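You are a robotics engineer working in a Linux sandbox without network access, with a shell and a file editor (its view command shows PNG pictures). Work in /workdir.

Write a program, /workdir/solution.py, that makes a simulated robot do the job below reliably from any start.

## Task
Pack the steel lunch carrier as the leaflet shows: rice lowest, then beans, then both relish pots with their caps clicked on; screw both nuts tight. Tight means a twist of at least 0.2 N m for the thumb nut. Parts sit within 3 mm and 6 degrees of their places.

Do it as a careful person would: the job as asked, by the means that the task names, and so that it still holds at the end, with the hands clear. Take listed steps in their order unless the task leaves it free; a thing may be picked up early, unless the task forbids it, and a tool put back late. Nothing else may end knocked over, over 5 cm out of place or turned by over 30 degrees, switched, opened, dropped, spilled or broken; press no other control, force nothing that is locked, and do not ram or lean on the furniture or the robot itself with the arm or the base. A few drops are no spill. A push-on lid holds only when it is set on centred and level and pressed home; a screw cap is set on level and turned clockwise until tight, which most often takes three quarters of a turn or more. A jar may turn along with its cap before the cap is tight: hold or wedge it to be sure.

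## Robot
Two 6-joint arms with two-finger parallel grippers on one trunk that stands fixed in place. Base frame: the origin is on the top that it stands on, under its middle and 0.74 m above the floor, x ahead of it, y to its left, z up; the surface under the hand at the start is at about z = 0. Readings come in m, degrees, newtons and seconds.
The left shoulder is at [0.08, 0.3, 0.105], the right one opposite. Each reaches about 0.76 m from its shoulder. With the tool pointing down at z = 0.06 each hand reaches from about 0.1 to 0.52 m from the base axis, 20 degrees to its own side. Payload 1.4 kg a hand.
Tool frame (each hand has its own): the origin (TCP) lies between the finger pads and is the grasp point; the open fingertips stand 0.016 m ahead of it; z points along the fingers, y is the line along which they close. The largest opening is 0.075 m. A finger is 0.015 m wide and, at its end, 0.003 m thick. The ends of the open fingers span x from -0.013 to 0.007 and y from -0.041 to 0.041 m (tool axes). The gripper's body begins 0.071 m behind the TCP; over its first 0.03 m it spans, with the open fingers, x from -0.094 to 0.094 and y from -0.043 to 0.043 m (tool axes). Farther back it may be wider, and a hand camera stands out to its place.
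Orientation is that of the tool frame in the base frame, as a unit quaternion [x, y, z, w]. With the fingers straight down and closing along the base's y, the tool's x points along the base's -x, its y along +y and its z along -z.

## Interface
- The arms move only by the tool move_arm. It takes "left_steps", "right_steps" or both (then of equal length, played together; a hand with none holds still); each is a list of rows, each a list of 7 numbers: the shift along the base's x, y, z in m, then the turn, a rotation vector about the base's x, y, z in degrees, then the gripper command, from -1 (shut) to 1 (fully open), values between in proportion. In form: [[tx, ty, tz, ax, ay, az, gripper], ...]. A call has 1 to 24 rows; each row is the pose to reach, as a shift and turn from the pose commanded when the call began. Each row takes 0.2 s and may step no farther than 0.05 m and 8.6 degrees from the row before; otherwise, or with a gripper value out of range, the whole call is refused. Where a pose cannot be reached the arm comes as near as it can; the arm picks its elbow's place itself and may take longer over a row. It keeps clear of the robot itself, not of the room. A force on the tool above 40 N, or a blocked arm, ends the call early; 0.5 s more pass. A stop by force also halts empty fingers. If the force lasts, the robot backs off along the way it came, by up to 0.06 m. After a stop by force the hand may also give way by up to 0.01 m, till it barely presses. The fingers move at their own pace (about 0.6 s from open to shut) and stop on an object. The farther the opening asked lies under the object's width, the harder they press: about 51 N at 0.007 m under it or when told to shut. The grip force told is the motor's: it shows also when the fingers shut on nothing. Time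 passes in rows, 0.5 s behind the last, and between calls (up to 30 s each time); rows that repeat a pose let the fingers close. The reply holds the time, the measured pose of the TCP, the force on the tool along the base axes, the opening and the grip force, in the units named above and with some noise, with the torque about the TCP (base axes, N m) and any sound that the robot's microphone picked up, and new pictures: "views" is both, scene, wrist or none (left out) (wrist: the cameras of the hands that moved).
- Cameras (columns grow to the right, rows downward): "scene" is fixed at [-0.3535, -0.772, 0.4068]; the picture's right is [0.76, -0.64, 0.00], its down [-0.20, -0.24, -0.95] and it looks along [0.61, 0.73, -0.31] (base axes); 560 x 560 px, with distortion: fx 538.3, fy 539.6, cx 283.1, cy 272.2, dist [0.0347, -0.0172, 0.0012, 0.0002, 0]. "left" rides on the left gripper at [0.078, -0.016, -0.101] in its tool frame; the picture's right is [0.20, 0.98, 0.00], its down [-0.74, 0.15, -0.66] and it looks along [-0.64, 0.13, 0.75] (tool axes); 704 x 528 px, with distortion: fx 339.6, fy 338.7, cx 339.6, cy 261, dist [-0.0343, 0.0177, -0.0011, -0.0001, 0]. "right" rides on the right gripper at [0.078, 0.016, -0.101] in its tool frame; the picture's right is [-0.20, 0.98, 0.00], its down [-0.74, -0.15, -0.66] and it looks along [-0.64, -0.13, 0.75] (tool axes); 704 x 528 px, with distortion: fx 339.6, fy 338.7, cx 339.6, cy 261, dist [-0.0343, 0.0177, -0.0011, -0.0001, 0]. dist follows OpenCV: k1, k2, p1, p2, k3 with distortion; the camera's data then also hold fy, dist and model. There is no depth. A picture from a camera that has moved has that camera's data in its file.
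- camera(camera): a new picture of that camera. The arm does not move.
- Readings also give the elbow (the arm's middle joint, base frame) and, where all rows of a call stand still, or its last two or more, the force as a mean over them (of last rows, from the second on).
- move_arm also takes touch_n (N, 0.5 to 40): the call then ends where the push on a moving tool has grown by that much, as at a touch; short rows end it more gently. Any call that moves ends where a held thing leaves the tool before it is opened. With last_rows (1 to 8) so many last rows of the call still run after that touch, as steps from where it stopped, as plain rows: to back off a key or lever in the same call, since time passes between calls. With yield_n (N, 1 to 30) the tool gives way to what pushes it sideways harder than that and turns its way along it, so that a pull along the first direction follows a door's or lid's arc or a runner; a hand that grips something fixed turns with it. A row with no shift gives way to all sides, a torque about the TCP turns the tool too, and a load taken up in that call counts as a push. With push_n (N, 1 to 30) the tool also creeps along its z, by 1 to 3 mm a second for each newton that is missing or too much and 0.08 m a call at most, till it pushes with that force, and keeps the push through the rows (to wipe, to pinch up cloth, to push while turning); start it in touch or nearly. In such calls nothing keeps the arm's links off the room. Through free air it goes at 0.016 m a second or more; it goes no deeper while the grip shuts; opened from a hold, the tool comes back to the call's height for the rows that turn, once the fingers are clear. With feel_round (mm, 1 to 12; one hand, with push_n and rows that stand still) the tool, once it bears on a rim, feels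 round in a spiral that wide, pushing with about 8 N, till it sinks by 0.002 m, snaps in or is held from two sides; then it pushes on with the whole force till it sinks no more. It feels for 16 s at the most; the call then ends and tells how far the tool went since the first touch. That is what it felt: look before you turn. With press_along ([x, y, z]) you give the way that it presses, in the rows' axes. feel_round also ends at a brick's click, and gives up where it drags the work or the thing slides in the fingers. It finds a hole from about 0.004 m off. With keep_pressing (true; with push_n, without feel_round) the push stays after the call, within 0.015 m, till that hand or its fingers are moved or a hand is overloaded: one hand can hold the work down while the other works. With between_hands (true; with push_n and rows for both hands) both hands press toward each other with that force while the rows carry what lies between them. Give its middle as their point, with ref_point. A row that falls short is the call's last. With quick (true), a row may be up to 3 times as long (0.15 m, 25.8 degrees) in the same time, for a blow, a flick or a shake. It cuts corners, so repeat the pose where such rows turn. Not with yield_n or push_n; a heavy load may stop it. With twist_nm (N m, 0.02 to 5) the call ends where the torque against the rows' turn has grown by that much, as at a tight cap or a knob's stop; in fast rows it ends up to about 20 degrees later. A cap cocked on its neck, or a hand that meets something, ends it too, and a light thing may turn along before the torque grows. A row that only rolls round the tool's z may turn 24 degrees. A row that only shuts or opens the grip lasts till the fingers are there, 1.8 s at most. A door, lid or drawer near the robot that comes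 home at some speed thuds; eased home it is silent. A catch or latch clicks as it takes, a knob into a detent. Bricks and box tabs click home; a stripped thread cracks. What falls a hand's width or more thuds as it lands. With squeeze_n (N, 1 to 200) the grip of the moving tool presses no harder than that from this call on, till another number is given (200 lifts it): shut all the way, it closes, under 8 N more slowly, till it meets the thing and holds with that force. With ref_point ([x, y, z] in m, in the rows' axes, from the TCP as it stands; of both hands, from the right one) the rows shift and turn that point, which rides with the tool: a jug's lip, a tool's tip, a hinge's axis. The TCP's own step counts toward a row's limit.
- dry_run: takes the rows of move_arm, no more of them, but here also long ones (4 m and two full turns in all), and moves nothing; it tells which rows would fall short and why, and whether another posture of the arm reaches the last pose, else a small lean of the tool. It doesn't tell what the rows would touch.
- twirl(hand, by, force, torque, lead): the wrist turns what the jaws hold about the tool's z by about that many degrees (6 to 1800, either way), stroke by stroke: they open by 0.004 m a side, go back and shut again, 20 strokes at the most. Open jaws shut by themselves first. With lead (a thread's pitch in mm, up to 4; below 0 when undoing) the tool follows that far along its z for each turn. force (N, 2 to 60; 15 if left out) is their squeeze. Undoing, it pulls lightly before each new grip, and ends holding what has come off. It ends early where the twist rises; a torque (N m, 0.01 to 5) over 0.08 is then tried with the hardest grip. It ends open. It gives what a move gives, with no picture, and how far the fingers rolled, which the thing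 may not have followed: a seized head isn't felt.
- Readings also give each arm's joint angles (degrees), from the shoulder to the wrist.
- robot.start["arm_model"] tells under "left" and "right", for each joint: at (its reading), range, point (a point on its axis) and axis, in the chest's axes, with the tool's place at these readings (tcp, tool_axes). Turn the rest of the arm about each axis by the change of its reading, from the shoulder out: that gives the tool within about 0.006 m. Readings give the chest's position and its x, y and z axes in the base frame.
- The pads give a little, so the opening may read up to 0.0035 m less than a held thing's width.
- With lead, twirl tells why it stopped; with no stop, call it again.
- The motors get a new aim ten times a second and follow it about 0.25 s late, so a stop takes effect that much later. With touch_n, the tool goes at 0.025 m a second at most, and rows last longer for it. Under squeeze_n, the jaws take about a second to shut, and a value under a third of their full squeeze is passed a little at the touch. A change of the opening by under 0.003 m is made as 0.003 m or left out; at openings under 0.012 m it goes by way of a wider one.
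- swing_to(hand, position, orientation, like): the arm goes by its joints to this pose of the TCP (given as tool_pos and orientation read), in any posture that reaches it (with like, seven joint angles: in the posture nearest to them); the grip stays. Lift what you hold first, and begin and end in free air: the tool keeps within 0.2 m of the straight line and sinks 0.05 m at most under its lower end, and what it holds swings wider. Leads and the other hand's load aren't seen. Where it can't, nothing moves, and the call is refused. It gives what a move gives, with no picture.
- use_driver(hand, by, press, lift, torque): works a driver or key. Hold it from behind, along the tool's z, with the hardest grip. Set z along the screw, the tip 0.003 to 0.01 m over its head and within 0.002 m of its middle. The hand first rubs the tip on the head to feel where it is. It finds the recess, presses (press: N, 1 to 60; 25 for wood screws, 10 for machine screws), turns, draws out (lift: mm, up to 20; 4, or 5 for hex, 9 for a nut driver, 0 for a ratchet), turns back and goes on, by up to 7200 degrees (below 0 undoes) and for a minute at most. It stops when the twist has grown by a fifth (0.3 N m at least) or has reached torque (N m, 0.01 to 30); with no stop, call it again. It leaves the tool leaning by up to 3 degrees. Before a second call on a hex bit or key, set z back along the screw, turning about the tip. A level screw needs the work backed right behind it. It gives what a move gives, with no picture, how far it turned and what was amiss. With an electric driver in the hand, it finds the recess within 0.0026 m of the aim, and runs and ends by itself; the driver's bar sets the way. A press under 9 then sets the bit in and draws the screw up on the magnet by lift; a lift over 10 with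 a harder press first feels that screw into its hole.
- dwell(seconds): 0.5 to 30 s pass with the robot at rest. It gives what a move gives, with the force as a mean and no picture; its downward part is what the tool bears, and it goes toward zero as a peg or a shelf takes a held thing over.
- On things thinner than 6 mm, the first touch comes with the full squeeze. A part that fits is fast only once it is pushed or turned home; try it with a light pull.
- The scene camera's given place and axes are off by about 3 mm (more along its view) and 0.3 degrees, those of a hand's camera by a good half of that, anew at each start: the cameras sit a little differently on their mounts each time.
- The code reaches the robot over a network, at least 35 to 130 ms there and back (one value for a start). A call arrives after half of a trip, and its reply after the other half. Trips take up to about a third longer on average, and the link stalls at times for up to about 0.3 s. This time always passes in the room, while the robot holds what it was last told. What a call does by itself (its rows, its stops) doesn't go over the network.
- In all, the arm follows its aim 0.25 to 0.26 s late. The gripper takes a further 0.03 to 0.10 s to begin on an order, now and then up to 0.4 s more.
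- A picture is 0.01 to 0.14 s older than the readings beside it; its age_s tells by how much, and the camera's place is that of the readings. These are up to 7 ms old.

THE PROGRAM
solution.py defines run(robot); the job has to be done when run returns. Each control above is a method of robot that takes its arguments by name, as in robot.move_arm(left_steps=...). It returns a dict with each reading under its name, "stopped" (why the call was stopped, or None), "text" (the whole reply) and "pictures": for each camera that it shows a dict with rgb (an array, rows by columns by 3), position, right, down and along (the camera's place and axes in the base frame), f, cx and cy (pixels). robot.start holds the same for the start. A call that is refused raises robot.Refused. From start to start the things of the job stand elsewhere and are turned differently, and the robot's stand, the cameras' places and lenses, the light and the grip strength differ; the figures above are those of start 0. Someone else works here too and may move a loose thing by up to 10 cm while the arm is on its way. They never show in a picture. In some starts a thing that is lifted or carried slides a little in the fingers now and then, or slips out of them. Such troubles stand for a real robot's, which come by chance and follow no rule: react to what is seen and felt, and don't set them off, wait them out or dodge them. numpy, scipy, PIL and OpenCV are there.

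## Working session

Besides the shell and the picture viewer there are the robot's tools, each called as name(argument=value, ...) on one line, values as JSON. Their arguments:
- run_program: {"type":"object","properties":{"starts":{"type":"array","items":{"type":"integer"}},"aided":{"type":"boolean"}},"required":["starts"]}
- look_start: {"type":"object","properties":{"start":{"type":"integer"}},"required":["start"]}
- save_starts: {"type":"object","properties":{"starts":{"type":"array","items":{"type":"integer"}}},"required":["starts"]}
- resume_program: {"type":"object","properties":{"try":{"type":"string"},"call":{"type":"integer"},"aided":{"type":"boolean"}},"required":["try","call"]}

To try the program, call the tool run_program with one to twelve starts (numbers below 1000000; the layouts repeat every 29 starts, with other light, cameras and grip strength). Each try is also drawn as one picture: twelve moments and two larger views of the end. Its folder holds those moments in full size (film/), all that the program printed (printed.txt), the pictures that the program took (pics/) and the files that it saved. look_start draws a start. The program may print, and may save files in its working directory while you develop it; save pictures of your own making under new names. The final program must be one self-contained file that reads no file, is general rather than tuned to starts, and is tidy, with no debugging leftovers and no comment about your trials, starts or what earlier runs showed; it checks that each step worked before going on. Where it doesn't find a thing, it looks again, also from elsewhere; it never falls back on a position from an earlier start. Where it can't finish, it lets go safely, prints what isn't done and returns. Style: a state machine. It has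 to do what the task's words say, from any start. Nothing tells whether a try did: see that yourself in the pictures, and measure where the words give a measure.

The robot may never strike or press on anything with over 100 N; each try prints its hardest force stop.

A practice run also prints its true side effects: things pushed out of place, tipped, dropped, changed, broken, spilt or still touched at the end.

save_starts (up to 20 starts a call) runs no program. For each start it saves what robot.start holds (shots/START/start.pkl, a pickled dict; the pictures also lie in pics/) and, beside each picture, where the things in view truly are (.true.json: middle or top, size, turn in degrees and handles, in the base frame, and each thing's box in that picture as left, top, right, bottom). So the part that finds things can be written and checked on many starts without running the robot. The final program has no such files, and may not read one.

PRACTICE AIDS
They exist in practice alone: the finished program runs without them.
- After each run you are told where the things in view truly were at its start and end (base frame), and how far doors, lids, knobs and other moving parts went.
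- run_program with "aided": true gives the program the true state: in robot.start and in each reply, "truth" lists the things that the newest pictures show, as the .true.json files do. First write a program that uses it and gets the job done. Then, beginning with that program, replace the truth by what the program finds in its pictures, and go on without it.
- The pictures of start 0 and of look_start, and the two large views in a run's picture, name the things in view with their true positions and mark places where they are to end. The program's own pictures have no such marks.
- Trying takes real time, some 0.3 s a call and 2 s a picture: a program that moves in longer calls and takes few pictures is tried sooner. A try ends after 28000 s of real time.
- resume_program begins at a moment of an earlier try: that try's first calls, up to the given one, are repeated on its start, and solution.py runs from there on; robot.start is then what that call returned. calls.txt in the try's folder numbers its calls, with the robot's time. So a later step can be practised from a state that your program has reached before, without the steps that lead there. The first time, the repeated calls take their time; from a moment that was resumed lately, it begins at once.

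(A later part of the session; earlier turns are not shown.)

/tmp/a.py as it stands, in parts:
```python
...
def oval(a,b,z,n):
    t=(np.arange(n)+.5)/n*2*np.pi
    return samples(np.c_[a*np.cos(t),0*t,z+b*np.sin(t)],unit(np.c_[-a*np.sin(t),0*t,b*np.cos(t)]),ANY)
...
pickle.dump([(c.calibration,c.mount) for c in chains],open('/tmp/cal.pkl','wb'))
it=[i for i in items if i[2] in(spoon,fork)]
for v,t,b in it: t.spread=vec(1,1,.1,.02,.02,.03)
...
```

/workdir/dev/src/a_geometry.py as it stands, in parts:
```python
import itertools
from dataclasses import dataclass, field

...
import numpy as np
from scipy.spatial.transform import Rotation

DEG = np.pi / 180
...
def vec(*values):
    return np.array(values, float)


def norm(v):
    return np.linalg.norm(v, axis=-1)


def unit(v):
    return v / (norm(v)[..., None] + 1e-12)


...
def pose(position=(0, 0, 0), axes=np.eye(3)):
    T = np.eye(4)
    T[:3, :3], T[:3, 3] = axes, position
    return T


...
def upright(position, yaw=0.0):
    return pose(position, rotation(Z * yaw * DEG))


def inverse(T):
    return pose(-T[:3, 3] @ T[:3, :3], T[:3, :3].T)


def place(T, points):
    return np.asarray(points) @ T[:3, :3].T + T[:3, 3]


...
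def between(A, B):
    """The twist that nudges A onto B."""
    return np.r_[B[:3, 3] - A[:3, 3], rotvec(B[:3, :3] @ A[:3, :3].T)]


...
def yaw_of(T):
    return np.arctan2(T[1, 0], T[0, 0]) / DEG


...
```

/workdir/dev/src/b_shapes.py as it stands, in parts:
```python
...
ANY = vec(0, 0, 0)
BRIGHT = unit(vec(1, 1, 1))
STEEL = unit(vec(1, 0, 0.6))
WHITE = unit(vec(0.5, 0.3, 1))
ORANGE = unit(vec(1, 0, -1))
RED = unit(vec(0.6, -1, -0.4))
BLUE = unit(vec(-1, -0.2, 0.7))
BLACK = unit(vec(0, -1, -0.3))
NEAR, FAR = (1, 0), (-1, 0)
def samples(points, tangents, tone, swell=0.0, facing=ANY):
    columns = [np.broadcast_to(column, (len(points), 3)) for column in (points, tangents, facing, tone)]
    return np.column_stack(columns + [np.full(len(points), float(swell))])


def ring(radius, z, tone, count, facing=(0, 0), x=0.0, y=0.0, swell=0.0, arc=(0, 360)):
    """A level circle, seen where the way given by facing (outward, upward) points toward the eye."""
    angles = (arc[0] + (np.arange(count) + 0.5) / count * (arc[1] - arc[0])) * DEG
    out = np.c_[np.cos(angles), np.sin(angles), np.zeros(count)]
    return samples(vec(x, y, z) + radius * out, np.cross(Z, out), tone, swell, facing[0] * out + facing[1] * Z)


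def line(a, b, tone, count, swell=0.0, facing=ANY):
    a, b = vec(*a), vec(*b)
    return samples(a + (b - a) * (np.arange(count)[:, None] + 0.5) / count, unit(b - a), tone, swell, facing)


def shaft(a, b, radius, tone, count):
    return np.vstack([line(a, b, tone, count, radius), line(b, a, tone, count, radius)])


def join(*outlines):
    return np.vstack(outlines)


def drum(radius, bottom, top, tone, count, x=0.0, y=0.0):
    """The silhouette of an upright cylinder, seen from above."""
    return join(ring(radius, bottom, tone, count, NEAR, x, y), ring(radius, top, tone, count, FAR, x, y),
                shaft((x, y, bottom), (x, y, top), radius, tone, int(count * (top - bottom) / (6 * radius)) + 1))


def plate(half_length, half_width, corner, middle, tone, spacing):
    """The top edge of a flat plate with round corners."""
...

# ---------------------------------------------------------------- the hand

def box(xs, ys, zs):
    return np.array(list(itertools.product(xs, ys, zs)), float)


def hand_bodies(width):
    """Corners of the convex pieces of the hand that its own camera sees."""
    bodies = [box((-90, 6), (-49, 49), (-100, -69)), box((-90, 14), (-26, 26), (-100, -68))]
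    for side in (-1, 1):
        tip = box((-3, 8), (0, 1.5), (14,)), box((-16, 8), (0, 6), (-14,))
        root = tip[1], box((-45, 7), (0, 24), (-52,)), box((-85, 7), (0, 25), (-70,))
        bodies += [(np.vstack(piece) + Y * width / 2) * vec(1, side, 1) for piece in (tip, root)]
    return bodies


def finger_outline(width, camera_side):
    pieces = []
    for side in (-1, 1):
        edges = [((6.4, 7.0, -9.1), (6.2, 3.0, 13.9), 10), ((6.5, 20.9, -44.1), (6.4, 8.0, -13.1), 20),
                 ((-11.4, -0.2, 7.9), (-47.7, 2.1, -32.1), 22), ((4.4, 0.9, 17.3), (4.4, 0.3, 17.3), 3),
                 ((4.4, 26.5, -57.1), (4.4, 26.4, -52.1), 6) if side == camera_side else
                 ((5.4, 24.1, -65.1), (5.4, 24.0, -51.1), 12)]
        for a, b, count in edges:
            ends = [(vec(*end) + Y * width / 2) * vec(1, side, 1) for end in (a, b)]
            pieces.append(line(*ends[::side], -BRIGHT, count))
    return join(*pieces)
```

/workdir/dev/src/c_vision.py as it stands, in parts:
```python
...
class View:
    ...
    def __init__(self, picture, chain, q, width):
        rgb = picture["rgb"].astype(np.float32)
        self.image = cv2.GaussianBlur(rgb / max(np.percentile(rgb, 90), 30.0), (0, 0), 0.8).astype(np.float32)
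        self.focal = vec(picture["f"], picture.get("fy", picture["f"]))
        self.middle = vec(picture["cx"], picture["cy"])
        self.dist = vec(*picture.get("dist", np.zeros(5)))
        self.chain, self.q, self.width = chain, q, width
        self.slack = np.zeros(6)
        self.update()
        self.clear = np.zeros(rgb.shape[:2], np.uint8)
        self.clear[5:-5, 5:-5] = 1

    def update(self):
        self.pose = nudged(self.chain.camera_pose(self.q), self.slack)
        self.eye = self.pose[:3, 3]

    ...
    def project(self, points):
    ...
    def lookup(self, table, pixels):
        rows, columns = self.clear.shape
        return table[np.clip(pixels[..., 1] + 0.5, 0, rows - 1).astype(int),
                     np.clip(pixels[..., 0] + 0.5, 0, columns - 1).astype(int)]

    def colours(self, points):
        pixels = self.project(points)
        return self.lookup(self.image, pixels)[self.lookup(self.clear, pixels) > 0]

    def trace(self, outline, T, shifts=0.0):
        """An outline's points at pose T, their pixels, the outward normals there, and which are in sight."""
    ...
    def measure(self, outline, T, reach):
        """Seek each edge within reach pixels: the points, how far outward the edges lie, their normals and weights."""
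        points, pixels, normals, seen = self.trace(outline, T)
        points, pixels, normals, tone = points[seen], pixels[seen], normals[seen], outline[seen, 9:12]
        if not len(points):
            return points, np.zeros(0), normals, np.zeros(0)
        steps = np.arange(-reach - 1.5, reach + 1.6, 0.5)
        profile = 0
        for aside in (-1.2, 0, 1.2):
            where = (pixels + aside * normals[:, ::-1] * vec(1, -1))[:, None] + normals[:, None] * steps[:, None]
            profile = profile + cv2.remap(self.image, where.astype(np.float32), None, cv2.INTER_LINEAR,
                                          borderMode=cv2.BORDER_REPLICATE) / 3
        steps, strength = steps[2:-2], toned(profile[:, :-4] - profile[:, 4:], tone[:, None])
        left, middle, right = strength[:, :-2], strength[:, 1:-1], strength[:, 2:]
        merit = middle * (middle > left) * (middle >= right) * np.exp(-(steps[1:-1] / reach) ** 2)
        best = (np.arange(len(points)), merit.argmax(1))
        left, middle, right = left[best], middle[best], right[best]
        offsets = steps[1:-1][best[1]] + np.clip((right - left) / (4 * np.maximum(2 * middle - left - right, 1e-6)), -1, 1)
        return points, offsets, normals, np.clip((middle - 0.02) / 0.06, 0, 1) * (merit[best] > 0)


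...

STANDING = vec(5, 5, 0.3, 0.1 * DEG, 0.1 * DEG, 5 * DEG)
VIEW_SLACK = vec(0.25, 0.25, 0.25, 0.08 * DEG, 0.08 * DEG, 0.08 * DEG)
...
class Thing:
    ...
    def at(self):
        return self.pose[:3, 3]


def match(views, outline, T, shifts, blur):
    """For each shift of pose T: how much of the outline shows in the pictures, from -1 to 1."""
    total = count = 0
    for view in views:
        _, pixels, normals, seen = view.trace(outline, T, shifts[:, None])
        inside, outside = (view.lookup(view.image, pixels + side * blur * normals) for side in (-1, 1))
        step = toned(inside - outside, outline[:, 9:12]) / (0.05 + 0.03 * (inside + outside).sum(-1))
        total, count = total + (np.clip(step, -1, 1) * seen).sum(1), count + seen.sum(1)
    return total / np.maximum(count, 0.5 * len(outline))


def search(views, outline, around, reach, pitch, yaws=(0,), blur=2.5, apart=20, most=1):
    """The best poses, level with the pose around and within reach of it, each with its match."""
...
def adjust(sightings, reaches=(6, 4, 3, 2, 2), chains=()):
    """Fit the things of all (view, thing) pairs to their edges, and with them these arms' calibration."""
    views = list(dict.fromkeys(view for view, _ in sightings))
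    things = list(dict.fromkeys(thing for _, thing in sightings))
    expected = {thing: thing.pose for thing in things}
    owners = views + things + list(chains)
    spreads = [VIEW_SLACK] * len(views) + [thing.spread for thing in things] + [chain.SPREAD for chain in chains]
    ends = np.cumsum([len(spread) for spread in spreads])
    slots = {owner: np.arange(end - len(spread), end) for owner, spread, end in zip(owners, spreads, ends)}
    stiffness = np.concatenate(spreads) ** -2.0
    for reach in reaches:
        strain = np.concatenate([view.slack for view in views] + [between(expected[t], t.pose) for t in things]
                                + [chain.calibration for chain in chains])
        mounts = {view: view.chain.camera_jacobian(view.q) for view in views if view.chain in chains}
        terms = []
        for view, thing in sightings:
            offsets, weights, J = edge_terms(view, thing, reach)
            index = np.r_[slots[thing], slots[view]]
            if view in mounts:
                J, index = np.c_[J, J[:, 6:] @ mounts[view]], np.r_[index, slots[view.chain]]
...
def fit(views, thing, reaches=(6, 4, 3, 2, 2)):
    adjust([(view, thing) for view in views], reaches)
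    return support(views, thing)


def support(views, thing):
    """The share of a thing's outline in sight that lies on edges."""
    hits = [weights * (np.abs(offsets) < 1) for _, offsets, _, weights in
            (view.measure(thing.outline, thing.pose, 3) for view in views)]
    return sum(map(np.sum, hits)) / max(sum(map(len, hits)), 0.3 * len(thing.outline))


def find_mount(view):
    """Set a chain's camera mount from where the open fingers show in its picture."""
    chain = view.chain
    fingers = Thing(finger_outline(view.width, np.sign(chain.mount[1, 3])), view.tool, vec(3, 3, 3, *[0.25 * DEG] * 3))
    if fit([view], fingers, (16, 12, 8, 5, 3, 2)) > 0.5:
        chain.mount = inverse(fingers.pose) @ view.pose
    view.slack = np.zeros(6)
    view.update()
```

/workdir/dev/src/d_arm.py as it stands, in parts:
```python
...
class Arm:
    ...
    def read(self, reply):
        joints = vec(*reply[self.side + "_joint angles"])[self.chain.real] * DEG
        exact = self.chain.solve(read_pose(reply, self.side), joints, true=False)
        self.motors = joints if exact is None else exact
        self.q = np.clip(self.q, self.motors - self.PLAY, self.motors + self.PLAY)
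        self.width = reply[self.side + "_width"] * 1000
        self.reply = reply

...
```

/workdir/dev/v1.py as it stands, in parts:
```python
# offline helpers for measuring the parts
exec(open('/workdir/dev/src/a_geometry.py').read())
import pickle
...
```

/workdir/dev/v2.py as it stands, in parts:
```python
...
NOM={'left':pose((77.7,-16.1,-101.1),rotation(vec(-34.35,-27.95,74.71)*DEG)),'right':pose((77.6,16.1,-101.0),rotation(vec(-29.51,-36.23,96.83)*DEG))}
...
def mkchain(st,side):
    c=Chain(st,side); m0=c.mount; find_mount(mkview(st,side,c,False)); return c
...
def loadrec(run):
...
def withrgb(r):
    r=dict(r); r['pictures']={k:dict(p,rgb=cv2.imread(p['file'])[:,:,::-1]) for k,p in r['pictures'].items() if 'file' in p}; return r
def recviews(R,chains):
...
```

View /tmp/m.png

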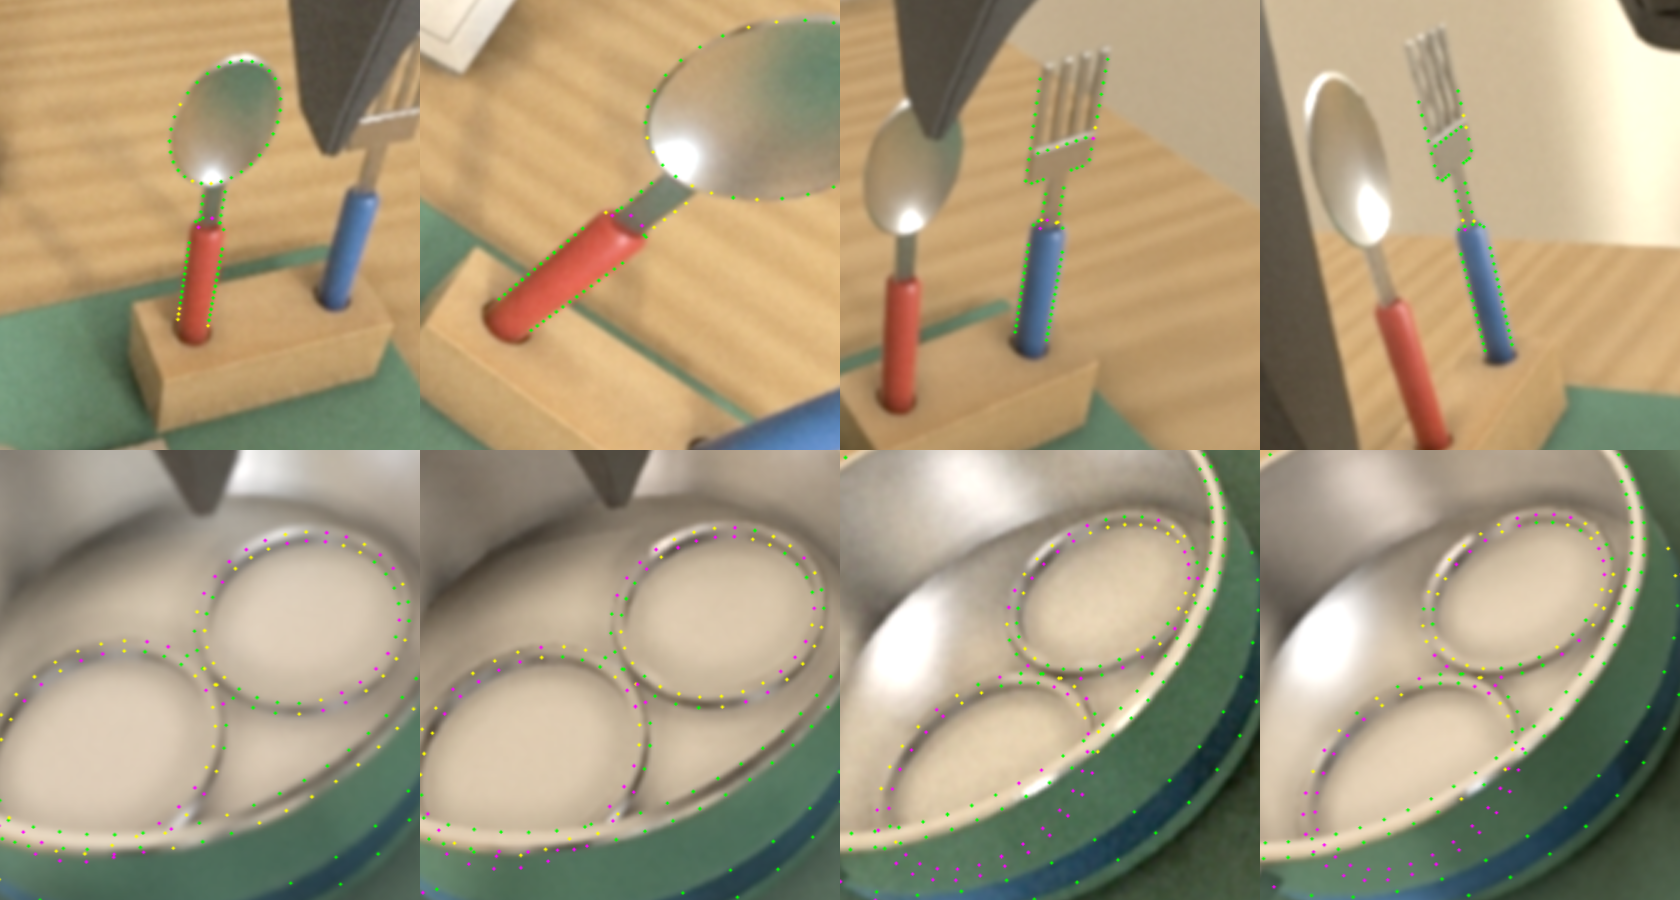

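```bash
cd /workdir/dev; python3 - <<'E'
s=open('/tmp/a.py').read()
s=s[:s.index("it=[i for i")]+'''
V=[(v,t) for v,t,b in items if b is rel and norm(t.at-v.eye)<260]
def score(x,z,r):
    tot=[]
    for v,t in V:
        for s in(-1,1):
            P=[place(t.pose,ring(r+d,z,ANY,90,x=s*x)[:,:3]) for d in(-2.2,-.8,0,.8,2.2)]
            f=(53-P[2][:,2])/(v.eye[2]-P[2][:,2]); top=P[2]+(v.eye-P[2])*f[:,None]; ok=(norm(top[:,:2]-t.at[:2])<43)&(v.lookup(v.clear,v.project(P[2]))>0)
            c=np.array([cv2.remap(v.image,v.project(p)[None].astype(np.float32),None,1)[0].mean(1) for p in P])
            tot.append((abs(c[1:4]-(c[0]+c[4])/2).mean(0))[ok].clip(0,.1))
    return np.concatenate(tot).mean()
from scipy.optimize import minimize
for z0 in (2,5):
    o=minimize(lambda p:-score(*p),[22.3,z0,21],method='Nelder-Mead',options=dict(xatol=.02)); print(o.x,o.fun)
'''
open('/tmp/b.py','w').write(s)
E
python3 /tmp/b.py | tail -2
```

```text
[22.4   2.03 21.04] -0.08339475095272064
[22.78  4.68 21.74] -0.08246372640132904
```

```bash
cd /workdir/dev; python3 - <<'E'
s=open('src/b_shapes.py').read()
s=s.replace('''def drum(radius''','''def oval(half_width, half_height, z, count):
    """An upright ellipse in the plane of x and z."""
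    cos, sin = (f((np.arange(count) + 0.5) / count * 2 * np.pi)[:, None] for f in (np.cos, np.sin))
    return samples(X * half_width * cos + Z * (z + half_height * sin), unit(Z * half_height * cos - X * half_width * sin), ANY)


def drum(radius''')
s=s.replace('''# ---------------------------------------------------------------- the hand
''','''# ---------------------------------------------------------------- the parts
# Each stands on its origin; x runs along its ears, rods, holes or flat side.

@dataclass(eq=False)
class Part:
    """A kind of thing. Its round body hides what lies behind; after a turn by period it looks the same."""

    name: str
    outline: np.ndarray
    radius: float = 0.0
    height: float = 0.0
    period: float = 0.0
    hollow: bool = False


SIDES = (-1, 1)
ROD_X, ROD_TOP = 64.0, 168.0
PLATE_TOP = 5.0
SOCKET_X, SOCKET_Y, SOCKET_TOP = 30.0, 71.8, 45.4
RIM_RADIUS, RIM_TOP = 48.4, 46.0
EAR_BOTTOM = 29.0
SEAT_X = 22.5
BOARD_TOP = 8.0


def tin_part(name, band):
    ears = [join(ring(7.85, 38.9, STEEL, 16, x=side * ROD_X, arc=(-50 - 90 * side, 230 - 90 * side)),
                 ring(3.66, 38.9, -BRIGHT, 14, x=side * ROD_X)) for side in SIDES]
    outline = join(ring(RIM_RADIUS, 44.25, STEEL, 80, swell=1.9), ring(48.1, 45, ANY, 60, NEAR), *ears,
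                   ring(50.2, 7, band, 40, NEAR), ring(50.2, 18.7, -band, 40, NEAR))
    return Part(name, outline, 47.5, 43, 180, hollow=True)


def cutlery_part(name, tone, head):
    neck = [line((side * 3.2, 0, 80), (side * 3.2, 0, 95), ANY, 5) for side in SIDES]
    return Part(name, join(shaft((0, 0, 32), (0, 0, 74), 4.8, tone, 14), ring(4.3, 78, tone, 8, FAR), *neck, head), period=180)


RICE = tin_part("rice tin", unit(vec(1, 0.3, -1)))
BEANS = tin_part("bean tin", RED)
RELISH = tin_part("relish tin", unit(vec(-0.3, -1, 0.7)))
LID = Part("lid", join(ring(52.13, 11.9, STEEL, 80), ring(44.4, 11.9, ANY, 60), drum(8.9, 0.8, 10.4, -BRIGHT, 20)), 44, 0.5)
POT = Part("relish pot", join(ring(13.8, 24.5, RED, 36), ring(19, 0, WHITE, 36, NEAR), shaft((0, 0, 0), (0, 0, 17), 19, WHITE, 5),
                              ring(19, 17.6, WHITE, 36, (1, 0.4)), ring(16.3, 23.4, WHITE, 36, (-1, -0.4))), 15, 22)
CAP = Part("cap", drum(18.9, 0, 8.7, ORANGE, 44), 18, 8)
NUT = Part("thumb nut", join(drum(12.7, 0, 16, BLACK, 36), ring(2.9, 16, -BRIGHT, 14)), 11, 15)
BAR = Part("carrying bar", join(plate(75, 10.1, 0, (0, 0, 5.1), STEEL, 5.3), shaft((-18, 0, 39.4), (18, 0, 39.4), 6.6, BLACK, 8),
                                *[ring(3.58, 5.1, -STEEL, 14, x=side * ROD_X) for side in SIDES]), period=180)
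SPOON = cutlery_part("spoon", RED, oval(15.1, 20.9, 117.6, 32))
FORK = cutlery_part("fork", BLUE, join(line((-10, 0, 108.4), (10, 0, 108.4), ANY, 6), *[
    join(line((side * 11.3, 0, 99), (side * 11.3, 0, 137), ANY, 10), line((side * 4, 0, 98.3), (side * 10, 0, 98.3), ANY, 3))
    for side in SIDES]))
FRAME = Part("frame", join(plate(80, 70.5, 20.7, (0, 14.1, 5.1), ANY, 6.1), *[
    join(drum(8.06, 5.1, SOCKET_TOP, tone, 16, side * SOCKET_X, SOCKET_Y),
         ring(5.16, SOCKET_TOP, -BRIGHT, 14, x=side * SOCKET_X, y=SOCKET_Y),
         shaft((side * ROD_X, 0, 6), (side * ROD_X, 0, ROD_TOP - 1), 2.92, ANY, 30))
    for side, tone in zip(SIDES, (RED, BLUE))]), period=360)


# ---------------------------------------------------------------- the hand
''').replace("for side in (-1, 1):","for side in SIDES:")
open('src/b_shapes.py','w').write(s)

s=open('src/c_vision.py').read()
s=s.replace('''        self.slack = np.zeros(6)
        self.update()
        self.clear''','''        self.slack = np.zeros(6)
        self.blockers = []
        self.update()
        self.clear''')
s=s.replace('''        points, pixels, normals, tone = points[seen]''','''        for thing in self.blockers:
            seen &= ~thing.hides(self.eye, points)
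        points, pixels, normals, tone = points[seen]''')
a=s.index('STANDING = '); b=s.index('def match')
s=s[:a]+'''def leeway(aside, up, tilt, turn):
    return vec(aside, aside, up, tilt * DEG, tilt * DEG, turn * DEG)


STANDING = leeway(100, 0.3, 0.1, 10)
VIEW_SLACK = leeway(0.25, 0.25, 0.08, 0.08)


class Thing:
    """A part at a pose; spread tells how far a fit may take it from the pose it is expected at."""

    def __init__(self, part, T, spread=STANDING):
        self.part, self.outline = part, part.outline
        self.expect(T, spread)

    def expect(self, T, spread):
        self.pose, self.expected, self.spread = T, T, spread

    @property
    def at(self):
        return self.pose[:3, 3]

    def hides(self, eye, points):
        """Which points its round body keeps from the eye; into a hollow one the eye sees from above."""
        radius, height = self.part.radius, self.part.height
        eye, points = (place(inverse(self.pose), p) for p in (eye, points))
        rays = points - eye
        top, bottom = ((z - eye[2]) / (rays[:, 2] + 1e-9) for z in (height, 0))
        enters, leaves = np.clip(np.sort([top, bottom], axis=0), 0, 1)
        nearest = np.clip(-rays[:, :2] @ eye[:2] / (norm(rays[:, :2]) ** 2 + 1e-9), enters, leaves)
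        through = (leaves > enters) & (norm(eye[:2] + nearest[:, None] * rays[:, :2]) < radius)
        inside = (norm(points[:, :2]) < radius) & (points[:, 2] > 0) & (norm(eye[:2] + top[:, None] * rays[:, :2]) < radius)
        return through & ~(inside & self.part.hollow)


'''+s[b:]
s=s.replace("    expected = {thing: thing.pose for thing in things}\n","").replace("between(expected[t], t.pose)","between(t.expected, t.pose)")
s=s.replace('''    fingers = Thing(finger_outline(view.width, np.sign(chain.mount[1, 3])), view.tool, vec(3, 3, 3, *[0.25 * DEG] * 3))''','''    outline = finger_outline(view.width, np.sign(chain.mount[1, 3]))
    fingers = Thing(Part("fingers", outline), view.tool, leeway(3, 3, 0.25, 0.25))''')
open('src/c_vision.py','w').write(s)
s=open('src/a_geometry.py').read().replace("import dataclass, field","import dataclass")
open('src/a_geometry.py','w').write(s)
E
cat > src/e_survey.py <<'E'


# ---------------------------------------------------------------- the survey

def spot(views, part, around, reach, most=1, yaws=None):
    """Standing things of this part within reach of the pose around, each with its support, the best first."""
    if yaws is None:
        yaws = np.arange(-15, 16, 5) if part.period else (0,)
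    small = np.ptp(part.outline[:, :2], axis=0).max() < 60
    coarse = part.outline[::max(1, len(part.outline) // 70)]
    found = []
    for T, _ in search(views, coarse, around, reach, 2.5 if small else 3.5, yaws, blur=3, most=most + 2):
        thing = Thing(part, T)
        quality = fit(views, thing, (8, 6, 4, 3, 2, 2))
        if all(norm(thing.at - other.at) > 10 for other, _ in found):
            found.append((thing, quality))
    return sorted(found, key=lambda pair: -pair[1])[:most]


def first_sight(view, part, around, reach, most):
    """Things of this part in an uncalibrated arm's picture; the wrist's offset is tried out, then fitted."""
    chain, trials = view.chain, []
    for offset in (0, -3, 3, -6, 6, -9, 9):
        chain.calibration[3] = offset * DEG
        view.update()
        found = search([view], part.outline[::max(1, len(part.outline) // 50)], around, reach, 3.5, blur=3.5, apart=40, most=most)
        trials.append((sum(score for _, score in found), offset, found))
    _, offset, found = max(trials, key=lambda trial: trial[0])
    chain.calibration[3] = offset * DEG
    view.update()
    things = [Thing(part, T) for T, score in found if score > 0.5 * found[0][1]]
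    if things:
        adjust([(view, thing) for thing in things], (12, 10, 8, 6, 4, 3, 2), [chain])
    return [thing for thing in things if support([view], thing) > 0.6]


def line_up(view, things):
    """Shift a new view so that the known things fall on their images."""
    shifts = np.array([(x, y, 0.0) for x in range(-21, 22, 3) for y in range(-21, 22, 3)])
    scores = sum(match([view], thing.outline[::2], thing.pose, shifts, 3.5) for thing in things)
    view.slack[:3] -= shifts[np.argmax(scores)]
    view.update()


def calibrate(views, things, reaches=(3, 2, 2), least=0.45):
    """Fit the arms' calibration and the things to all pictures in which these show where they are thought to be."""
    sightings = [(view, thing) for view in views for thing in things if support([view], thing) >= least]
    if sightings:
        adjust(sightings, reaches, list(dict.fromkeys(view.chain for view, _ in sightings)))
    for view in views:
        view.update()
E
cat > t_survey.py <<'E'
exec(open('/workdir/dev/v2.py').read()); exec(open('/workdir/dev/src/e_survey.py').read())
def cal(c): return c.calibration[:6]/DEG,c.calibration[6:9]
for s in map(int,sys.argv[1:]):
    R=loadrec(f'008_start{s}'); st=withrgb(R[0][2]); C={k:mkchain(st,k) for k in NOM}; V=recviews(R,C); t0=time.process_time()
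    for side,part,around,reach,most,idx in (('left',LID,(370,314),(80,170),3,(1,2,4,3,6)),('right',CAP,(225,-260),(100,120),2,(11,12,14,13,10))):
        vs=[V[idx[0]]]; T=first_sight(vs[0],part,upright((*around,8)),reach,most); print(s,side,[t.at for t in T],[round(support(vs,t),2) for t in T],*cal(C[side]),round(time.process_time()-t0,1))
        for i in idx[1:]:
            v=V[i]; v.update(); line_up(v,T); sl=v.slack[:2].copy(); vs.append(v); calibrate(vs,T,(10,8,6,4,3,2),0); print('  ',i,sl,[round(float(support([v],t)),2) for t in T],*cal(C[side]))
        for part,ar,yaw,reach,most in ((RICE,(205,314),0,(110,230),1),(BEANS,(205,314),0,(110,230),1),(RELISH,(205,314),0,(110,230),1)) if side=='left' else ((POT,(160,-260),0,100,3),(NUT,(195,-400),0,100,3),(BAR,(290,-266),90,70,1),(SPOON,(320,-356),90,70,1),(FORK,(320,-406),90,70,1)):
            t0=time.process_time(); f=spot(vs,part,upright((*ar,8),yaw),reach,most+(most==1)); print('  ',part.name,[(t.at[:2],round(float(yaw_of(t.pose)),1),round(float(q),2)) for t,q in f],round(time.process_time()-t0,1))
E
time python3 t_survey.py 0 3 | sed 's/array//g; s/np.float64//g'
```

```text
0 left [([367.76, 447.96,   8.01]), ([364.98, 317.99,   7.98]), ([362.21, 187.91,   8.01])] [(1.0), (0.99), (0.98)] [ 0.01 -0.01 -0.01 -1.58  1.16 -0.04] [-1.47 -0.22 -0.77] 0.7
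   2 [3. 6.] [0.94, 0.99, 1.0] [ 0.01 -0.02 -0.01 -1.44  1.19  1.74] [-1.26 -0.13 -1.  ]
   4 [0. 0.] [1.0, 0.98, 0.0] [ 0.01 -0.02  0.16 -1.64  1.3   1.56] [-1.3  -0.16 -0.32]
   3 [0. 3.] [1.0, 1.0, 0.98] [ 0.01 -0.17  0.34 -1.69  1.21  1.64] [-1.26 -0.14 -0.26]
   6 [0. 0.] [0.14, 1.0, 0.99] [ 0.   -0.16  0.36 -1.68  1.25  1.64] [-1.27 -0.14 -0.07]
   rice tin [(([205.93, 314.94]), 0.4, 0.95), (([204.56, 444.82]), 0.4, 0.82)] 6.4
   bean tin [(([204.57, 444.86]), 0.4, 0.91), (([205.94, 314.94]), 0.4, 0.89)] 6.3
   relish tin [(([204.58, 444.88]), 0.4, 0.95), (([205.94, 314.94]), 0.4, 0.89)] 6.2
0 right [([ 236.79, -320.71,    8.01]), ([ 236.61, -252.64,    7.99])] [(0.92), (0.92)] [-0.   -0.05 -0.05 -4.94  0.4   0.08] [-3.65  0.01  1.83] 7.1
   12 [-3. -3.] [0.94, 0.96] [-0.01  0.05 -0.05 -5.84  0.1  -1.33] [-4.21 -0.02  1.95]
   14 [0. 0.] [0.9, 0.9] [-0.01  0.05 -0.06 -5.82  0.16 -1.28] [-4.2  -0.02  1.98]
   13 [-3.  0.] [0.96, 0.76] [-0.05  0.04 -0.12 -5.66  0.12 -1.39] [-4.19 -0.02  1.68]
   10 [-21.   9.] [0.0, 0.0] [-0.06  0.04 -0.13 -5.66  0.12 -1.38] [-4.19 -0.01  1.65]
   relish pot [(([ 173.88, -321.24]), 13.3, 0.86), (([ 172.04, -253.46]), 10.3, 0.82), (([ 236.07, -253.93]), 1.5, 0.19)] 0.8
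   thumb nut [(([ 244.27, -425.97]), -2.4, 0.72), (([ 176.57, -427.6 ]), -0.1, 0.61), (([ 104.18, -308.62]), 0.5, 0.15)] 1.1
   carrying bar [(([ 303.26, -295.07]), 91.5, 0.98), (([ 303.57, -309.3 ]), 91.4, 0.61)] 1.9
   spoon [(([ 335.29, -384.08]), 86.1, 0.84), (([ 335.45, -425.61]), 112.7, 0.32)] 2.7
   fork [(([ 336.28, -433.89]), 90.9, 0.96), (([ 327.13, -375.16]), 100.9, 0.26)] 2.7
3 left [([354.36, 443.23,   8.03]), ([357.43, 313.29,   7.95]), ([360.44, 183.27,   8.03])] [(0.99), (0.97), (0.96)] [-0.    0.02  0.02  0.49 -0.15  0.01] [ 0.39  0.03 -1.76] 0.6
   2 [ 0. -3.] [0.87, 0.99, 0.96] [-0.    0.    0.03  0.62 -0.11 -1.25] [ 0.44 -0.05 -2.01]
   4 [0. 0.] [0.99, 1.0, 0.0] [-0.01  0.1   0.09  0.48  0.1  -1.35] [ 0.39 -0.1  -1.23]
   3 [0. 3.] [0.96, 1.0, 0.94] [-0.01 -0.01  0.3   0.47 -0.02 -1.28] [ 0.51 -0.06 -1.23]
   6 [0. 0.] [0.09, 1.0, 0.94] [-0.01 -0.02  0.31  0.51  0.02 -1.27] [ 0.48 -0.07 -1.14]
   rice tin [(([198.97, 315.54]), 0.0, 0.92), (([198.78, 445.57]), -0.1, 0.82)] 6.2
   bean tin [(([198.97, 315.54]), 0.0, 0.88), (([198.78, 445.58]), -0.1, 0.87)] 6.2
   relish tin [(([198.79, 445.61]), -0.1, 0.93), (([198.97, 315.54]), 0.0, 0.88)] 5.9
3 right [([ 237.88, -280.9 ,    8.01]), ([ 247.91, -210.44,    7.99])] [(0.94), (0.71)] [ 0.02  0.02  0.02 -0.06 -1.99 -0.43] [ 4.33 -0.26 -2.15] 6.6
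   12 [-9. 12.] [0.93, 0.94] [ 0.02  0.1   0.14  3.86  1.85 -4.89] [ 7.6   0.35 -3.42]
   14 [0. 3.] [0.98, 0.9] [ 0.03  0.14  0.12  3.74  1.96 -4.56] [ 7.45  0.37 -2.92]
   13 [0. 0.] [0.96, 0.63] [-0.03  0.16  0.09  3.81  1.94 -4.61] [ 7.46  0.37 -3.07]
   10 [0. 3.] [0.42, 0.0] [-0.06  0.17 -0.02  3.94  2.02 -4.41] [ 7.44  0.38 -3.49]
   relish pot [(([ 150.65, -232.41]), -2.8, 0.88), (([ 149.17, -300.53]), 10.1, 0.82), (([ 214.09, -302.6 ]), 2.9, 0.18)] 0.8
   thumb nut [(([ 147.08, -407.89]), 14.9, 0.72), (([ 215.  , -409.29]), 1.9, 0.62), (([ 278.7 , -367.92]), 0.9, 0.13)] 1.0
   carrying bar [(([ 279.81, -280.58]), 88.7, 0.96), (([ 279.44, -294.5 ]), 88.7, 0.6)] 1.8
   spoon [(([ 307.96, -371.23]), 87.3, 0.95), (([ 306.26, -413.03]), 91.7, 0.41)] 2.4
   fork [(([ 307.33, -421.64]), 88.1, 0.96), (([ 304.95, -362.58]), 108.8, 0.24)] 2.4
real	1m0.364s
user	0m58.710s
sys	0m1.771s
```

```bash
cd /workdir/dev; python3 - <<'E'
s=open('src/a_geometry.py').read()
s=s.replace("from scipy.spatial.transform","from scipy.spatial import ConvexHull\nfrom scipy.spatial.transform")
s=s.replace("import itertools\n","import functools\nimport itertools\n")
open('src/a_geometry.py','w').write(s)
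s=open('src/b_shapes.py').read()
s=s.replace('''def finger_outline''','''@functools.cache
def hand_hulls(width, camera_y):
    """The bounding planes of all pieces of the hand, its wrist and its camera."""
    mount = [box((-76, -12), (-32, 32), (-190, -100)), box((64, 92), (camera_y - 14, camera_y + 14), (-117, -86)),
             np.vstack([box((-14,), (-10, 10), (-126, -104)), box((66,), (camera_y - 9, camera_y + 9), (-120, -100))])]
    return [hull(corners) for corners in hand_bodies(width) + mount]


def hull(corners):
    return np.unique(ConvexHull(corners).equations.round(4), axis=0)


def finger_outline''')
s=s.replace('''RELISH = tin_part("relish tin", unit(vec(-0.3, -1, 0.7)))
''','''RELISH = tin_part("relish tin", unit(vec(-0.3, -1, 0.7)))
TINS = {RICE: unit(vec(0.5, 0.6, -1)), BEANS: unit(vec(1, -0.7, -0.3)), RELISH: unit(vec(-0.8, -0.2, 1))}
''')
open('src/b_shapes.py','w').write(s)
E
cat > src/e_survey.py <<'E'


# ---------------------------------------------------------------- spotting things and calibrating on them

def thinned(outline, count):
    return outline[::max(1, len(outline) // count)]


def spot(views, part, around, reach, most=1, turn=15):
    """Standing things of this part within reach and turn of the pose around, the best supported first."""
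    yaws = np.arange(-turn, turn + 1, 5) if part.period else (0,)
    if part in TINS:
        rims = search(views, part.outline[:80:2], around, reach, 3.5, blur=3, apart=45, most=most + 3)
        guesses = [guess for T, _ in rims for guess in search(views, part.outline[:200], T, 3, 1.5, np.arange(-88, 90, 4), 2)]
    else:
        guesses = search(views, thinned(part.outline, 60), around, reach, 3, yaws, blur=3, most=most + 2)
    found = {}
    for T, _ in guesses:
        thing = Thing(part, T)
        quality = fit(views, thing, (8, 6, 4, 3, 2, 2))
        if quality > part.least and all(norm(thing.at - other.at) > 18 or quality > found[other] for other in found):
            found = {other: q for other, q in found.items() if norm(thing.at - other.at) > 18} | {thing: quality}
    return sorted(found, key=found.get, reverse=True)[:most]


def band_likeness(views, tin, part):
    """How much the band round a tin has this part's colour."""
    band, colours = ring(50.2, 13, ANY, 60, NEAR), [np.zeros((1, 3))]
    for view in views:
        points, pixels, _, seen = view.trace(band, tin.pose)
        seen &= (unit(view.eye - points) * (band[:, 6:9] @ tin.pose[:3, :3].T)).sum(-1) > 0.2
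        colours.append(unit(view.lookup(view.image, pixels[seen & view.unblocked(points)])))
    return np.median(np.vstack(colours) @ TINS[part])


def first_sight(view, part, around, reach, most):
    """Things of this part in an uncalibrated arm's picture; the wrist's offset is tried out, then fitted."""
    chain, trials = view.chain, []
    for offset in (0, -3, 3, -6, 6, -9, 9):
        chain.calibration = np.eye(18)[3] * offset * DEG
        view.update()
        found = search([view], thinned(part.outline, 50), around, reach, 3.5, blur=3.5, apart=40, most=most)
        trials.append((sum(score for _, score in found), chain.calibration, found))
    _, chain.calibration, found = max(trials, key=lambda trial: trial[0])
    view.update()
    things = [Thing(part, T) for T, score in found if score > 0.5 * found[0][1]]
    calibrate([view], things, (12, 10, 8, 6, 4, 3, 2), 0)
    return [thing for thing in things if support([view], thing) > part.least]


def line_up(view, things):
    """Shift a new view so that the known things fall on their images."""
    shifts = np.array([(x, y, 0.0) for x in range(-21, 22, 3) for y in range(-21, 22, 3)])
    scores = sum(match([view], thinned(thing.outline, 60), thing.pose, shifts, 3.5) for thing in things)
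    if np.max(scores) > 0.4:
        view.slack[:3] -= shifts[np.argmax(scores)]
        view.update()


def calibrate(views, things, reaches=(3, 2, 2), least=0.45):
    """Fit the arms' calibration and the things to all pictures in which these show where they are thought to be."""
    sightings = [(view, thing) for view in views for thing in things if support([view], thing) >= least]
    if sightings:
        adjust(sightings, reaches, list(dict.fromkeys(view.chain for view, _ in sightings)))
    for view in views:
        view.update()
E
python3 - <<'E'
s=open('/workdir/dev/src/c_vision.py').read()
s=s.replace('''        for thing in self.blockers:
            seen &= ~thing.hides(self.eye, points)
''','''        seen &= self.unblocked(points)
''')
s=s.replace('''    def colours(self, points):
        pixels = self.project(points)
        return self.lookup(self.image, pixels)[self.lookup(self.clear, pixels) > 0]
''','''    def unblocked(self, points):
        hidden = np.zeros(len(points), bool)
        for thing in self.blockers:
            if thing.part.radius:
                hidden |= thing.hides(self.eye, points)
        return ~hidden
''')
open('/workdir/dev/src/c_vision.py','w').write(s)
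s=open('/workdir/dev/src/b_shapes.py').read()
s=s.replace("    hollow: bool = False\n","    hollow: bool = False\n    least: float = 0.55\n")
s=s.replace("-BRIGHT, 14)), 11, 15)","-BRIGHT, 14)), 11, 15, least=0.4)")
open('/workdir/dev/src/b_shapes.py','w').write(s)
E
cat > t_survey.py <<'E'
exec(open('/workdir/dev/v2.py').read()); exec(open('/workdir/dev/src/e_survey.py').read())
def cal(c): return c.calibration[:6]/DEG,c.calibration[6:9]
def sup(vs,T): return np.array([support(vs,t) for t in T])
for s in map(int,sys.argv[1:]):
    R=loadrec(f'008_start{s}'); st=withrgb(R[0][2]); C={k:mkchain(st,k) for k in NOM}; V=recviews(R,C); t0=time.process_time(); ALL=[]
    for v in V: v.blockers=ALL
    for side,part,around,reach,most,idx in (('left',LID,(370,314),(80,170),3,(1,2,4,3,6)),('right',CAP,(225,-260),(100,120),2,(11,12,14,10))):
        vs=[V[idx[0]]]; T=first_sight(vs[0],part,upright((*around,8)),reach,most); print(s,side,sup(vs,T),*cal(C[side]))
        for i in idx[1:]:
            v=V[i]; v.update(); line_up(v,T); vs.append(v); calibrate(vs,T,(10,8,6,4,3,2),0)
            if i==2: T+=spot([v],RICE,upright((205,314,8)),(110,230),3); ALL+=T
            if i==12: T+=spot(vs,POT,upright((160,-260,8)),110,2)+spot(vs,NUT,upright((195,-400,8)),110,2)+spot(vs,BAR,upright((290,-266,8),90),80)
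        if side=='left': print([np.array([band_likeness(vs,t,p) for p in TINS]) for t in sorted(T[3:],key=lambda t:t.at[1])])
        else: T+=spot(vs[-1:],SPOON,upright((320,-356,8),90),80)+spot(vs[-1:],FORK,upright((320,-406,8),90),80); ALL+=T
        calibrate(vs,T); print('  ',sup(vs,T),*cal(C[side]),round(time.process_time()-t0,1))
        for i in (7,8,9) if side=='left' else (15,16):
            V[i].update(); f=spot([V[i]],FRAME,upright((220,-80,0),-90),100,2,25); print('    frame',i,[(t.at[:2],round(float(yaw_of(t.pose)),2)) for t in f],sup([V[i]],f),round(time.process_time()-t0,1))
E
time python3 t_survey.py 0 3 7 12 20| sed 's/array//g; s/np.float64//g'
```

```text
0 left [1.   0.99 0.98] [ 0.01 -0.01 -0.01 -1.58  1.16 -0.04] [-1.47 -0.22 -0.77]
[([ 0.33,  0.36, -0.39]), ([0., 0., 0.]), ([-0.16, -0.27,  0.28])]
   [0.99 0.99 0.99 0.95 0.82 0.66] [ 0.01 -0.1   0.38 -1.73  1.27  1.68] [-1.18 -0.15  0.08] 2.3
    frame 7 [(([202.02, -79.59]), -81.65)] [0.83] 3.4
    frame 8 [(([201.69, -79.18]), -81.34)] [0.8] 4.5
    frame 9 [(([202.34, -78.56]), -81.58)] [0.86] 5.6
0 right [0.92 0.92] [-0.   -0.05 -0.05 -4.94  0.4   0.08] [-3.65  0.01  1.83]
   [0.93 0.93 0.87 0.81 0.65 0.58 0.99 0.84 0.98] [-0.21  0.03 -0.06 -5.7   0.09 -1.57] [-4.2   0.06  3.24] 10.1
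    frame 15 [(([216.78, -85.44]), -82.13)] [0.74] 11.3
    frame 16 [(([217.54, -83.35]), -82.23)] [0.89] 12.4
3 left [0.99 0.97 0.96] [-0.    0.02  0.02  0.49 -0.15  0.01] [ 0.39  0.03 -1.76]
[([ 0.33,  0.37, -0.38]), ([0., 0., 0.]), ([-0.17, -0.26,  0.28])]
   [0.99 0.99 0.95 0.94 0.81 0.7 ] [-0.01 -0.    0.18  0.63  0.02 -1.25] [ 0.58 -0.06 -1.82] 2.3
    frame 7 [(([175.88, -65.05]), -104.83)] [0.83] 3.2
    frame 8 [(([175.87, -65.34]), -104.5)] [0.76] 4.2
    frame 9 [(([175.48, -65.13]), -104.63)] [0.81] 5.2
3 right [0.94 0.71] [ 0.02  0.02  0.02 -0.06 -1.99 -0.43] [ 4.33 -0.26 -2.15]
   [0.94 0.88 0.9  0.79 0.69 0.55 0.96 0.94 0.98] [-0.05  0.06  0.05  3.81  1.93 -4.58] [ 7.18  0.49 -4.08] 9.4
    frame 15 [(([171.95, -72.42]), -105.13)] [0.91] 10.4
    frame 16 [(([171.13, -71.4 ]), -104.97)] [0.83] 11.5
7 left [0.99 0.99 0.98] [0.   0.12 0.1  6.52 1.86 0.38] [ 0.97 -0.42 -6.52]
[([ 0.44,  0.21, -0.42]), ([-0.29, -0.28,  0.39])]
   [0.99 0.99 0.99 0.91 0.77] [ 0.02 -0.34  0.29  6.57  1.81 -1.21] [ 0.89 -0.39 -6.29] 2.0
    frame 7 [(([220.27, -75.15]), -94.72)] [0.76] 3.0
    frame 8 [(([222.66, -76.81]), -94.84)] [0.69] 4.0
    frame 9 [(([221.18, -75.26]), -94.61)] [0.68] 5.0
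7 right [0.9] [ 0.02 -0.    0.   -1.38  1.86 -0.36] [-1.14  0.24 -1.64]
   [0.95 0.83 0.82 0.62 0.59 0.98 0.93 0.97] [ 0.    0.28  0.27 -1.09  0.63 -0.55] [-0.8   0.07  2.54] 9.2
    frame 15 [(([246.99, -82.73]), -94.89)] [0.87] 10.2
    frame 16 [(([247.15, -83.12]), -95.05)] [0.85] 11.3
12 left [1.   0.97 0.98] [-0.01  0.02  0.02  0.71 -0.36  0.15] [ 0.74  0.11 -1.63]
[([ 0.31,  0.34, -0.36]), ([0., 0., 0.]), ([-0.2 , -0.26,  0.31])]
   [0.98 0.96 0.98 0.93 0.69 0.78] [-0.01  0.45  0.12  0.43 -0.38  2.27] [ 0.78  0.22 -0.04] 2.3
    frame 7 [(([194.29, -79.9 ]), -89.53)] [0.82] 3.3
    frame 8 [(([194.11, -80.59]), -89.37)] [0.77] 4.3
    frame 9 [(([193.98, -80.52]), -89.6)] [0.76] 5.3
12 right [0.98 0.89] [-0.02  0.04  0.04  2.47 -1.19  0.31] [ 5.96 -0.08 -3.3 ]
   [0.99 0.93 0.84 0.89 0.65 0.58 0.95 0.93 0.4 ] [-0.34  0.07  0.17  4.17 -1.18 -0.05] [ 6.51  0.12 -2.91] 9.6
    frame 15 [(([183.7 , -79.32]), -89.04)] [0.87] 10.6
    frame 16 [(([184.32, -79.1 ]), -89.13)] [0.92] 11.6
20 left [1.   0.98 0.96] [-0.01  0.01  0.01 -0.09 -0.38  0.11] [-0.04  0.09 -1.27]
[([ 0.32,  0.38, -0.38]), ([0., 0., 0.]), ([-0.2 , -0.26,  0.31])]
   [0.99 0.91 0.98 0.44 0.82 0.69] [-0.01  0.35  0.08 -0.15 -0.4  -0.34] [ 0.11  0.06 -0.45] 2.2
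    frame 7 [(([251.29, -84.76]), -91.51)] [0.85] 3.2
    frame 8 [(([251.19, -85.51]), -91.2)] [0.83] 4.1
    frame 9 [(([251.38, -84.61]), -91.3)] [0.82] 5.1
20 right [0.85 0.85] [ 0.02 -0.02 -0.01 -1.89  0.37 -0.42] [-1.43  0.03 -0.02]
   [0.9  0.88 0.84 0.58 0.57 0.98 0.91 0.97] [-0.11  0.14  0.03 -1.07  0.48 -2.71] [-0.97  0.17  1.68] 9.1
    frame 15 [(([256.91, -88.83]), -91.63)] [0.79] 10.1
    frame 16 [(([256.4 , -89.36]), -91.76)] [0.81] 11.1
real	1m0.528s
user	0m59.661s
sys	0m1.056s
```

```bash
cd /workdir/dev; cat > /tmp/a.py <<'E'
exec(open('/workdir/dev/v2.py').read()); exec(open('/workdir/dev/src/e_survey.py').read())
def contents(views,tin):
    pts=place(tin.pose,[(x,y,33) for x in range(-30,31,3) for y in range(-30,31,3) if x*x+y*y<950]); C=[]
    for v in views:
        ok=(v.lookup(v.clear,v.project(pts))>0)&~tin.hides(v.eye,pts)
        c=np.array([v.lookup(v.image,v.project(pts[ok]+d)) for d in (0,2*X,-2*X,2*Y,-2*Y)]); C.append(c)
    c=np.concatenate(C,1); l=c.sum(-1)
    return round(float(np.median((c[0,:,0]-c[0,:,1])/l[0])),3), round(float(np.median(abs(l[0]-l[1:].mean(0))/l[0])),4),len(l[0])
for s in (0,3,7,12,20):
    R=loadrec(f'008_start{s}'); st=withrgb(R[0][2]); C={k:mkchain(st,k) for k in NOM}; V=recviews(R,C)
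    vs=[V[1]]; T=first_sight(vs[0],LID,upright((370,314,8)),(80,170),3)
    for i in (2,4,3,6,5):
        v=V[i]; v.update(); line_up(v,T); vs.append(v); calibrate(vs,T,(10,8,6,4,3,2),0)
    t=sorted(spot(vs[1:4],RICE,upright((205,314,8)),(110,230),3),key=lambda t:t.at[1])
    for k in t: print(s,k.at[:2],[contents([v],k)[:2] for v in vs[1:] if support([v],k)>.5])
E
python3 /tmp/a.py 2>&1 | grep -v -i warn
```

```text
0 [206.9 184.5] [(0.266, 0.0182), (0.27, 0.0248), (0.272, 0.0176)]
0 [206.03 314.75] [(0.054, 0.0377), (0.044, 0.0485), (0.059, 0.0461), (0.048, 0.0499), (0.046, 0.0374)]
0 [204.8  444.73] [(0.039, 0.0209), (0.048, 0.022), (0.048, 0.0182)]
3 [199.07 315.13] [(0.052, 0.0364), (0.043, 0.0368), (0.055, 0.0371), (0.045, 0.0442), (0.044, 0.0327)]
3 [199.1  445.23] [(0.045, 0.0177), (0.048, 0.0171), (0.045, 0.0142)]
7 [225.55 321.61] [(0.042, 0.0287), (0.038, 0.0388), (0.043, 0.0397), (0.043, 0.0375), (0.038, 0.0333)]
7 [225.26 451.65] [(0.026, 0.0152), (0.032, 0.0205), (0.024, 0.0254)]
12 [200.39 312.23] [(0.041, 0.0281), (0.034, 0.0307), (0.047, 0.035), (0.035, 0.0398), (0.036, 0.0273)]
12 [200.49 442.14] [(0.024, 0.0146), (0.037, 0.0133), (0.033, 0.0119)]
20 [201.4  183.17] [(0.249, 0.014), (0.251, 0.0184), (0.273, 0.0155)]
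20 [201.71 443.38] [(0.03, 0.0191), (0.038, 0.0169), (0.038, 0.0116)]
```

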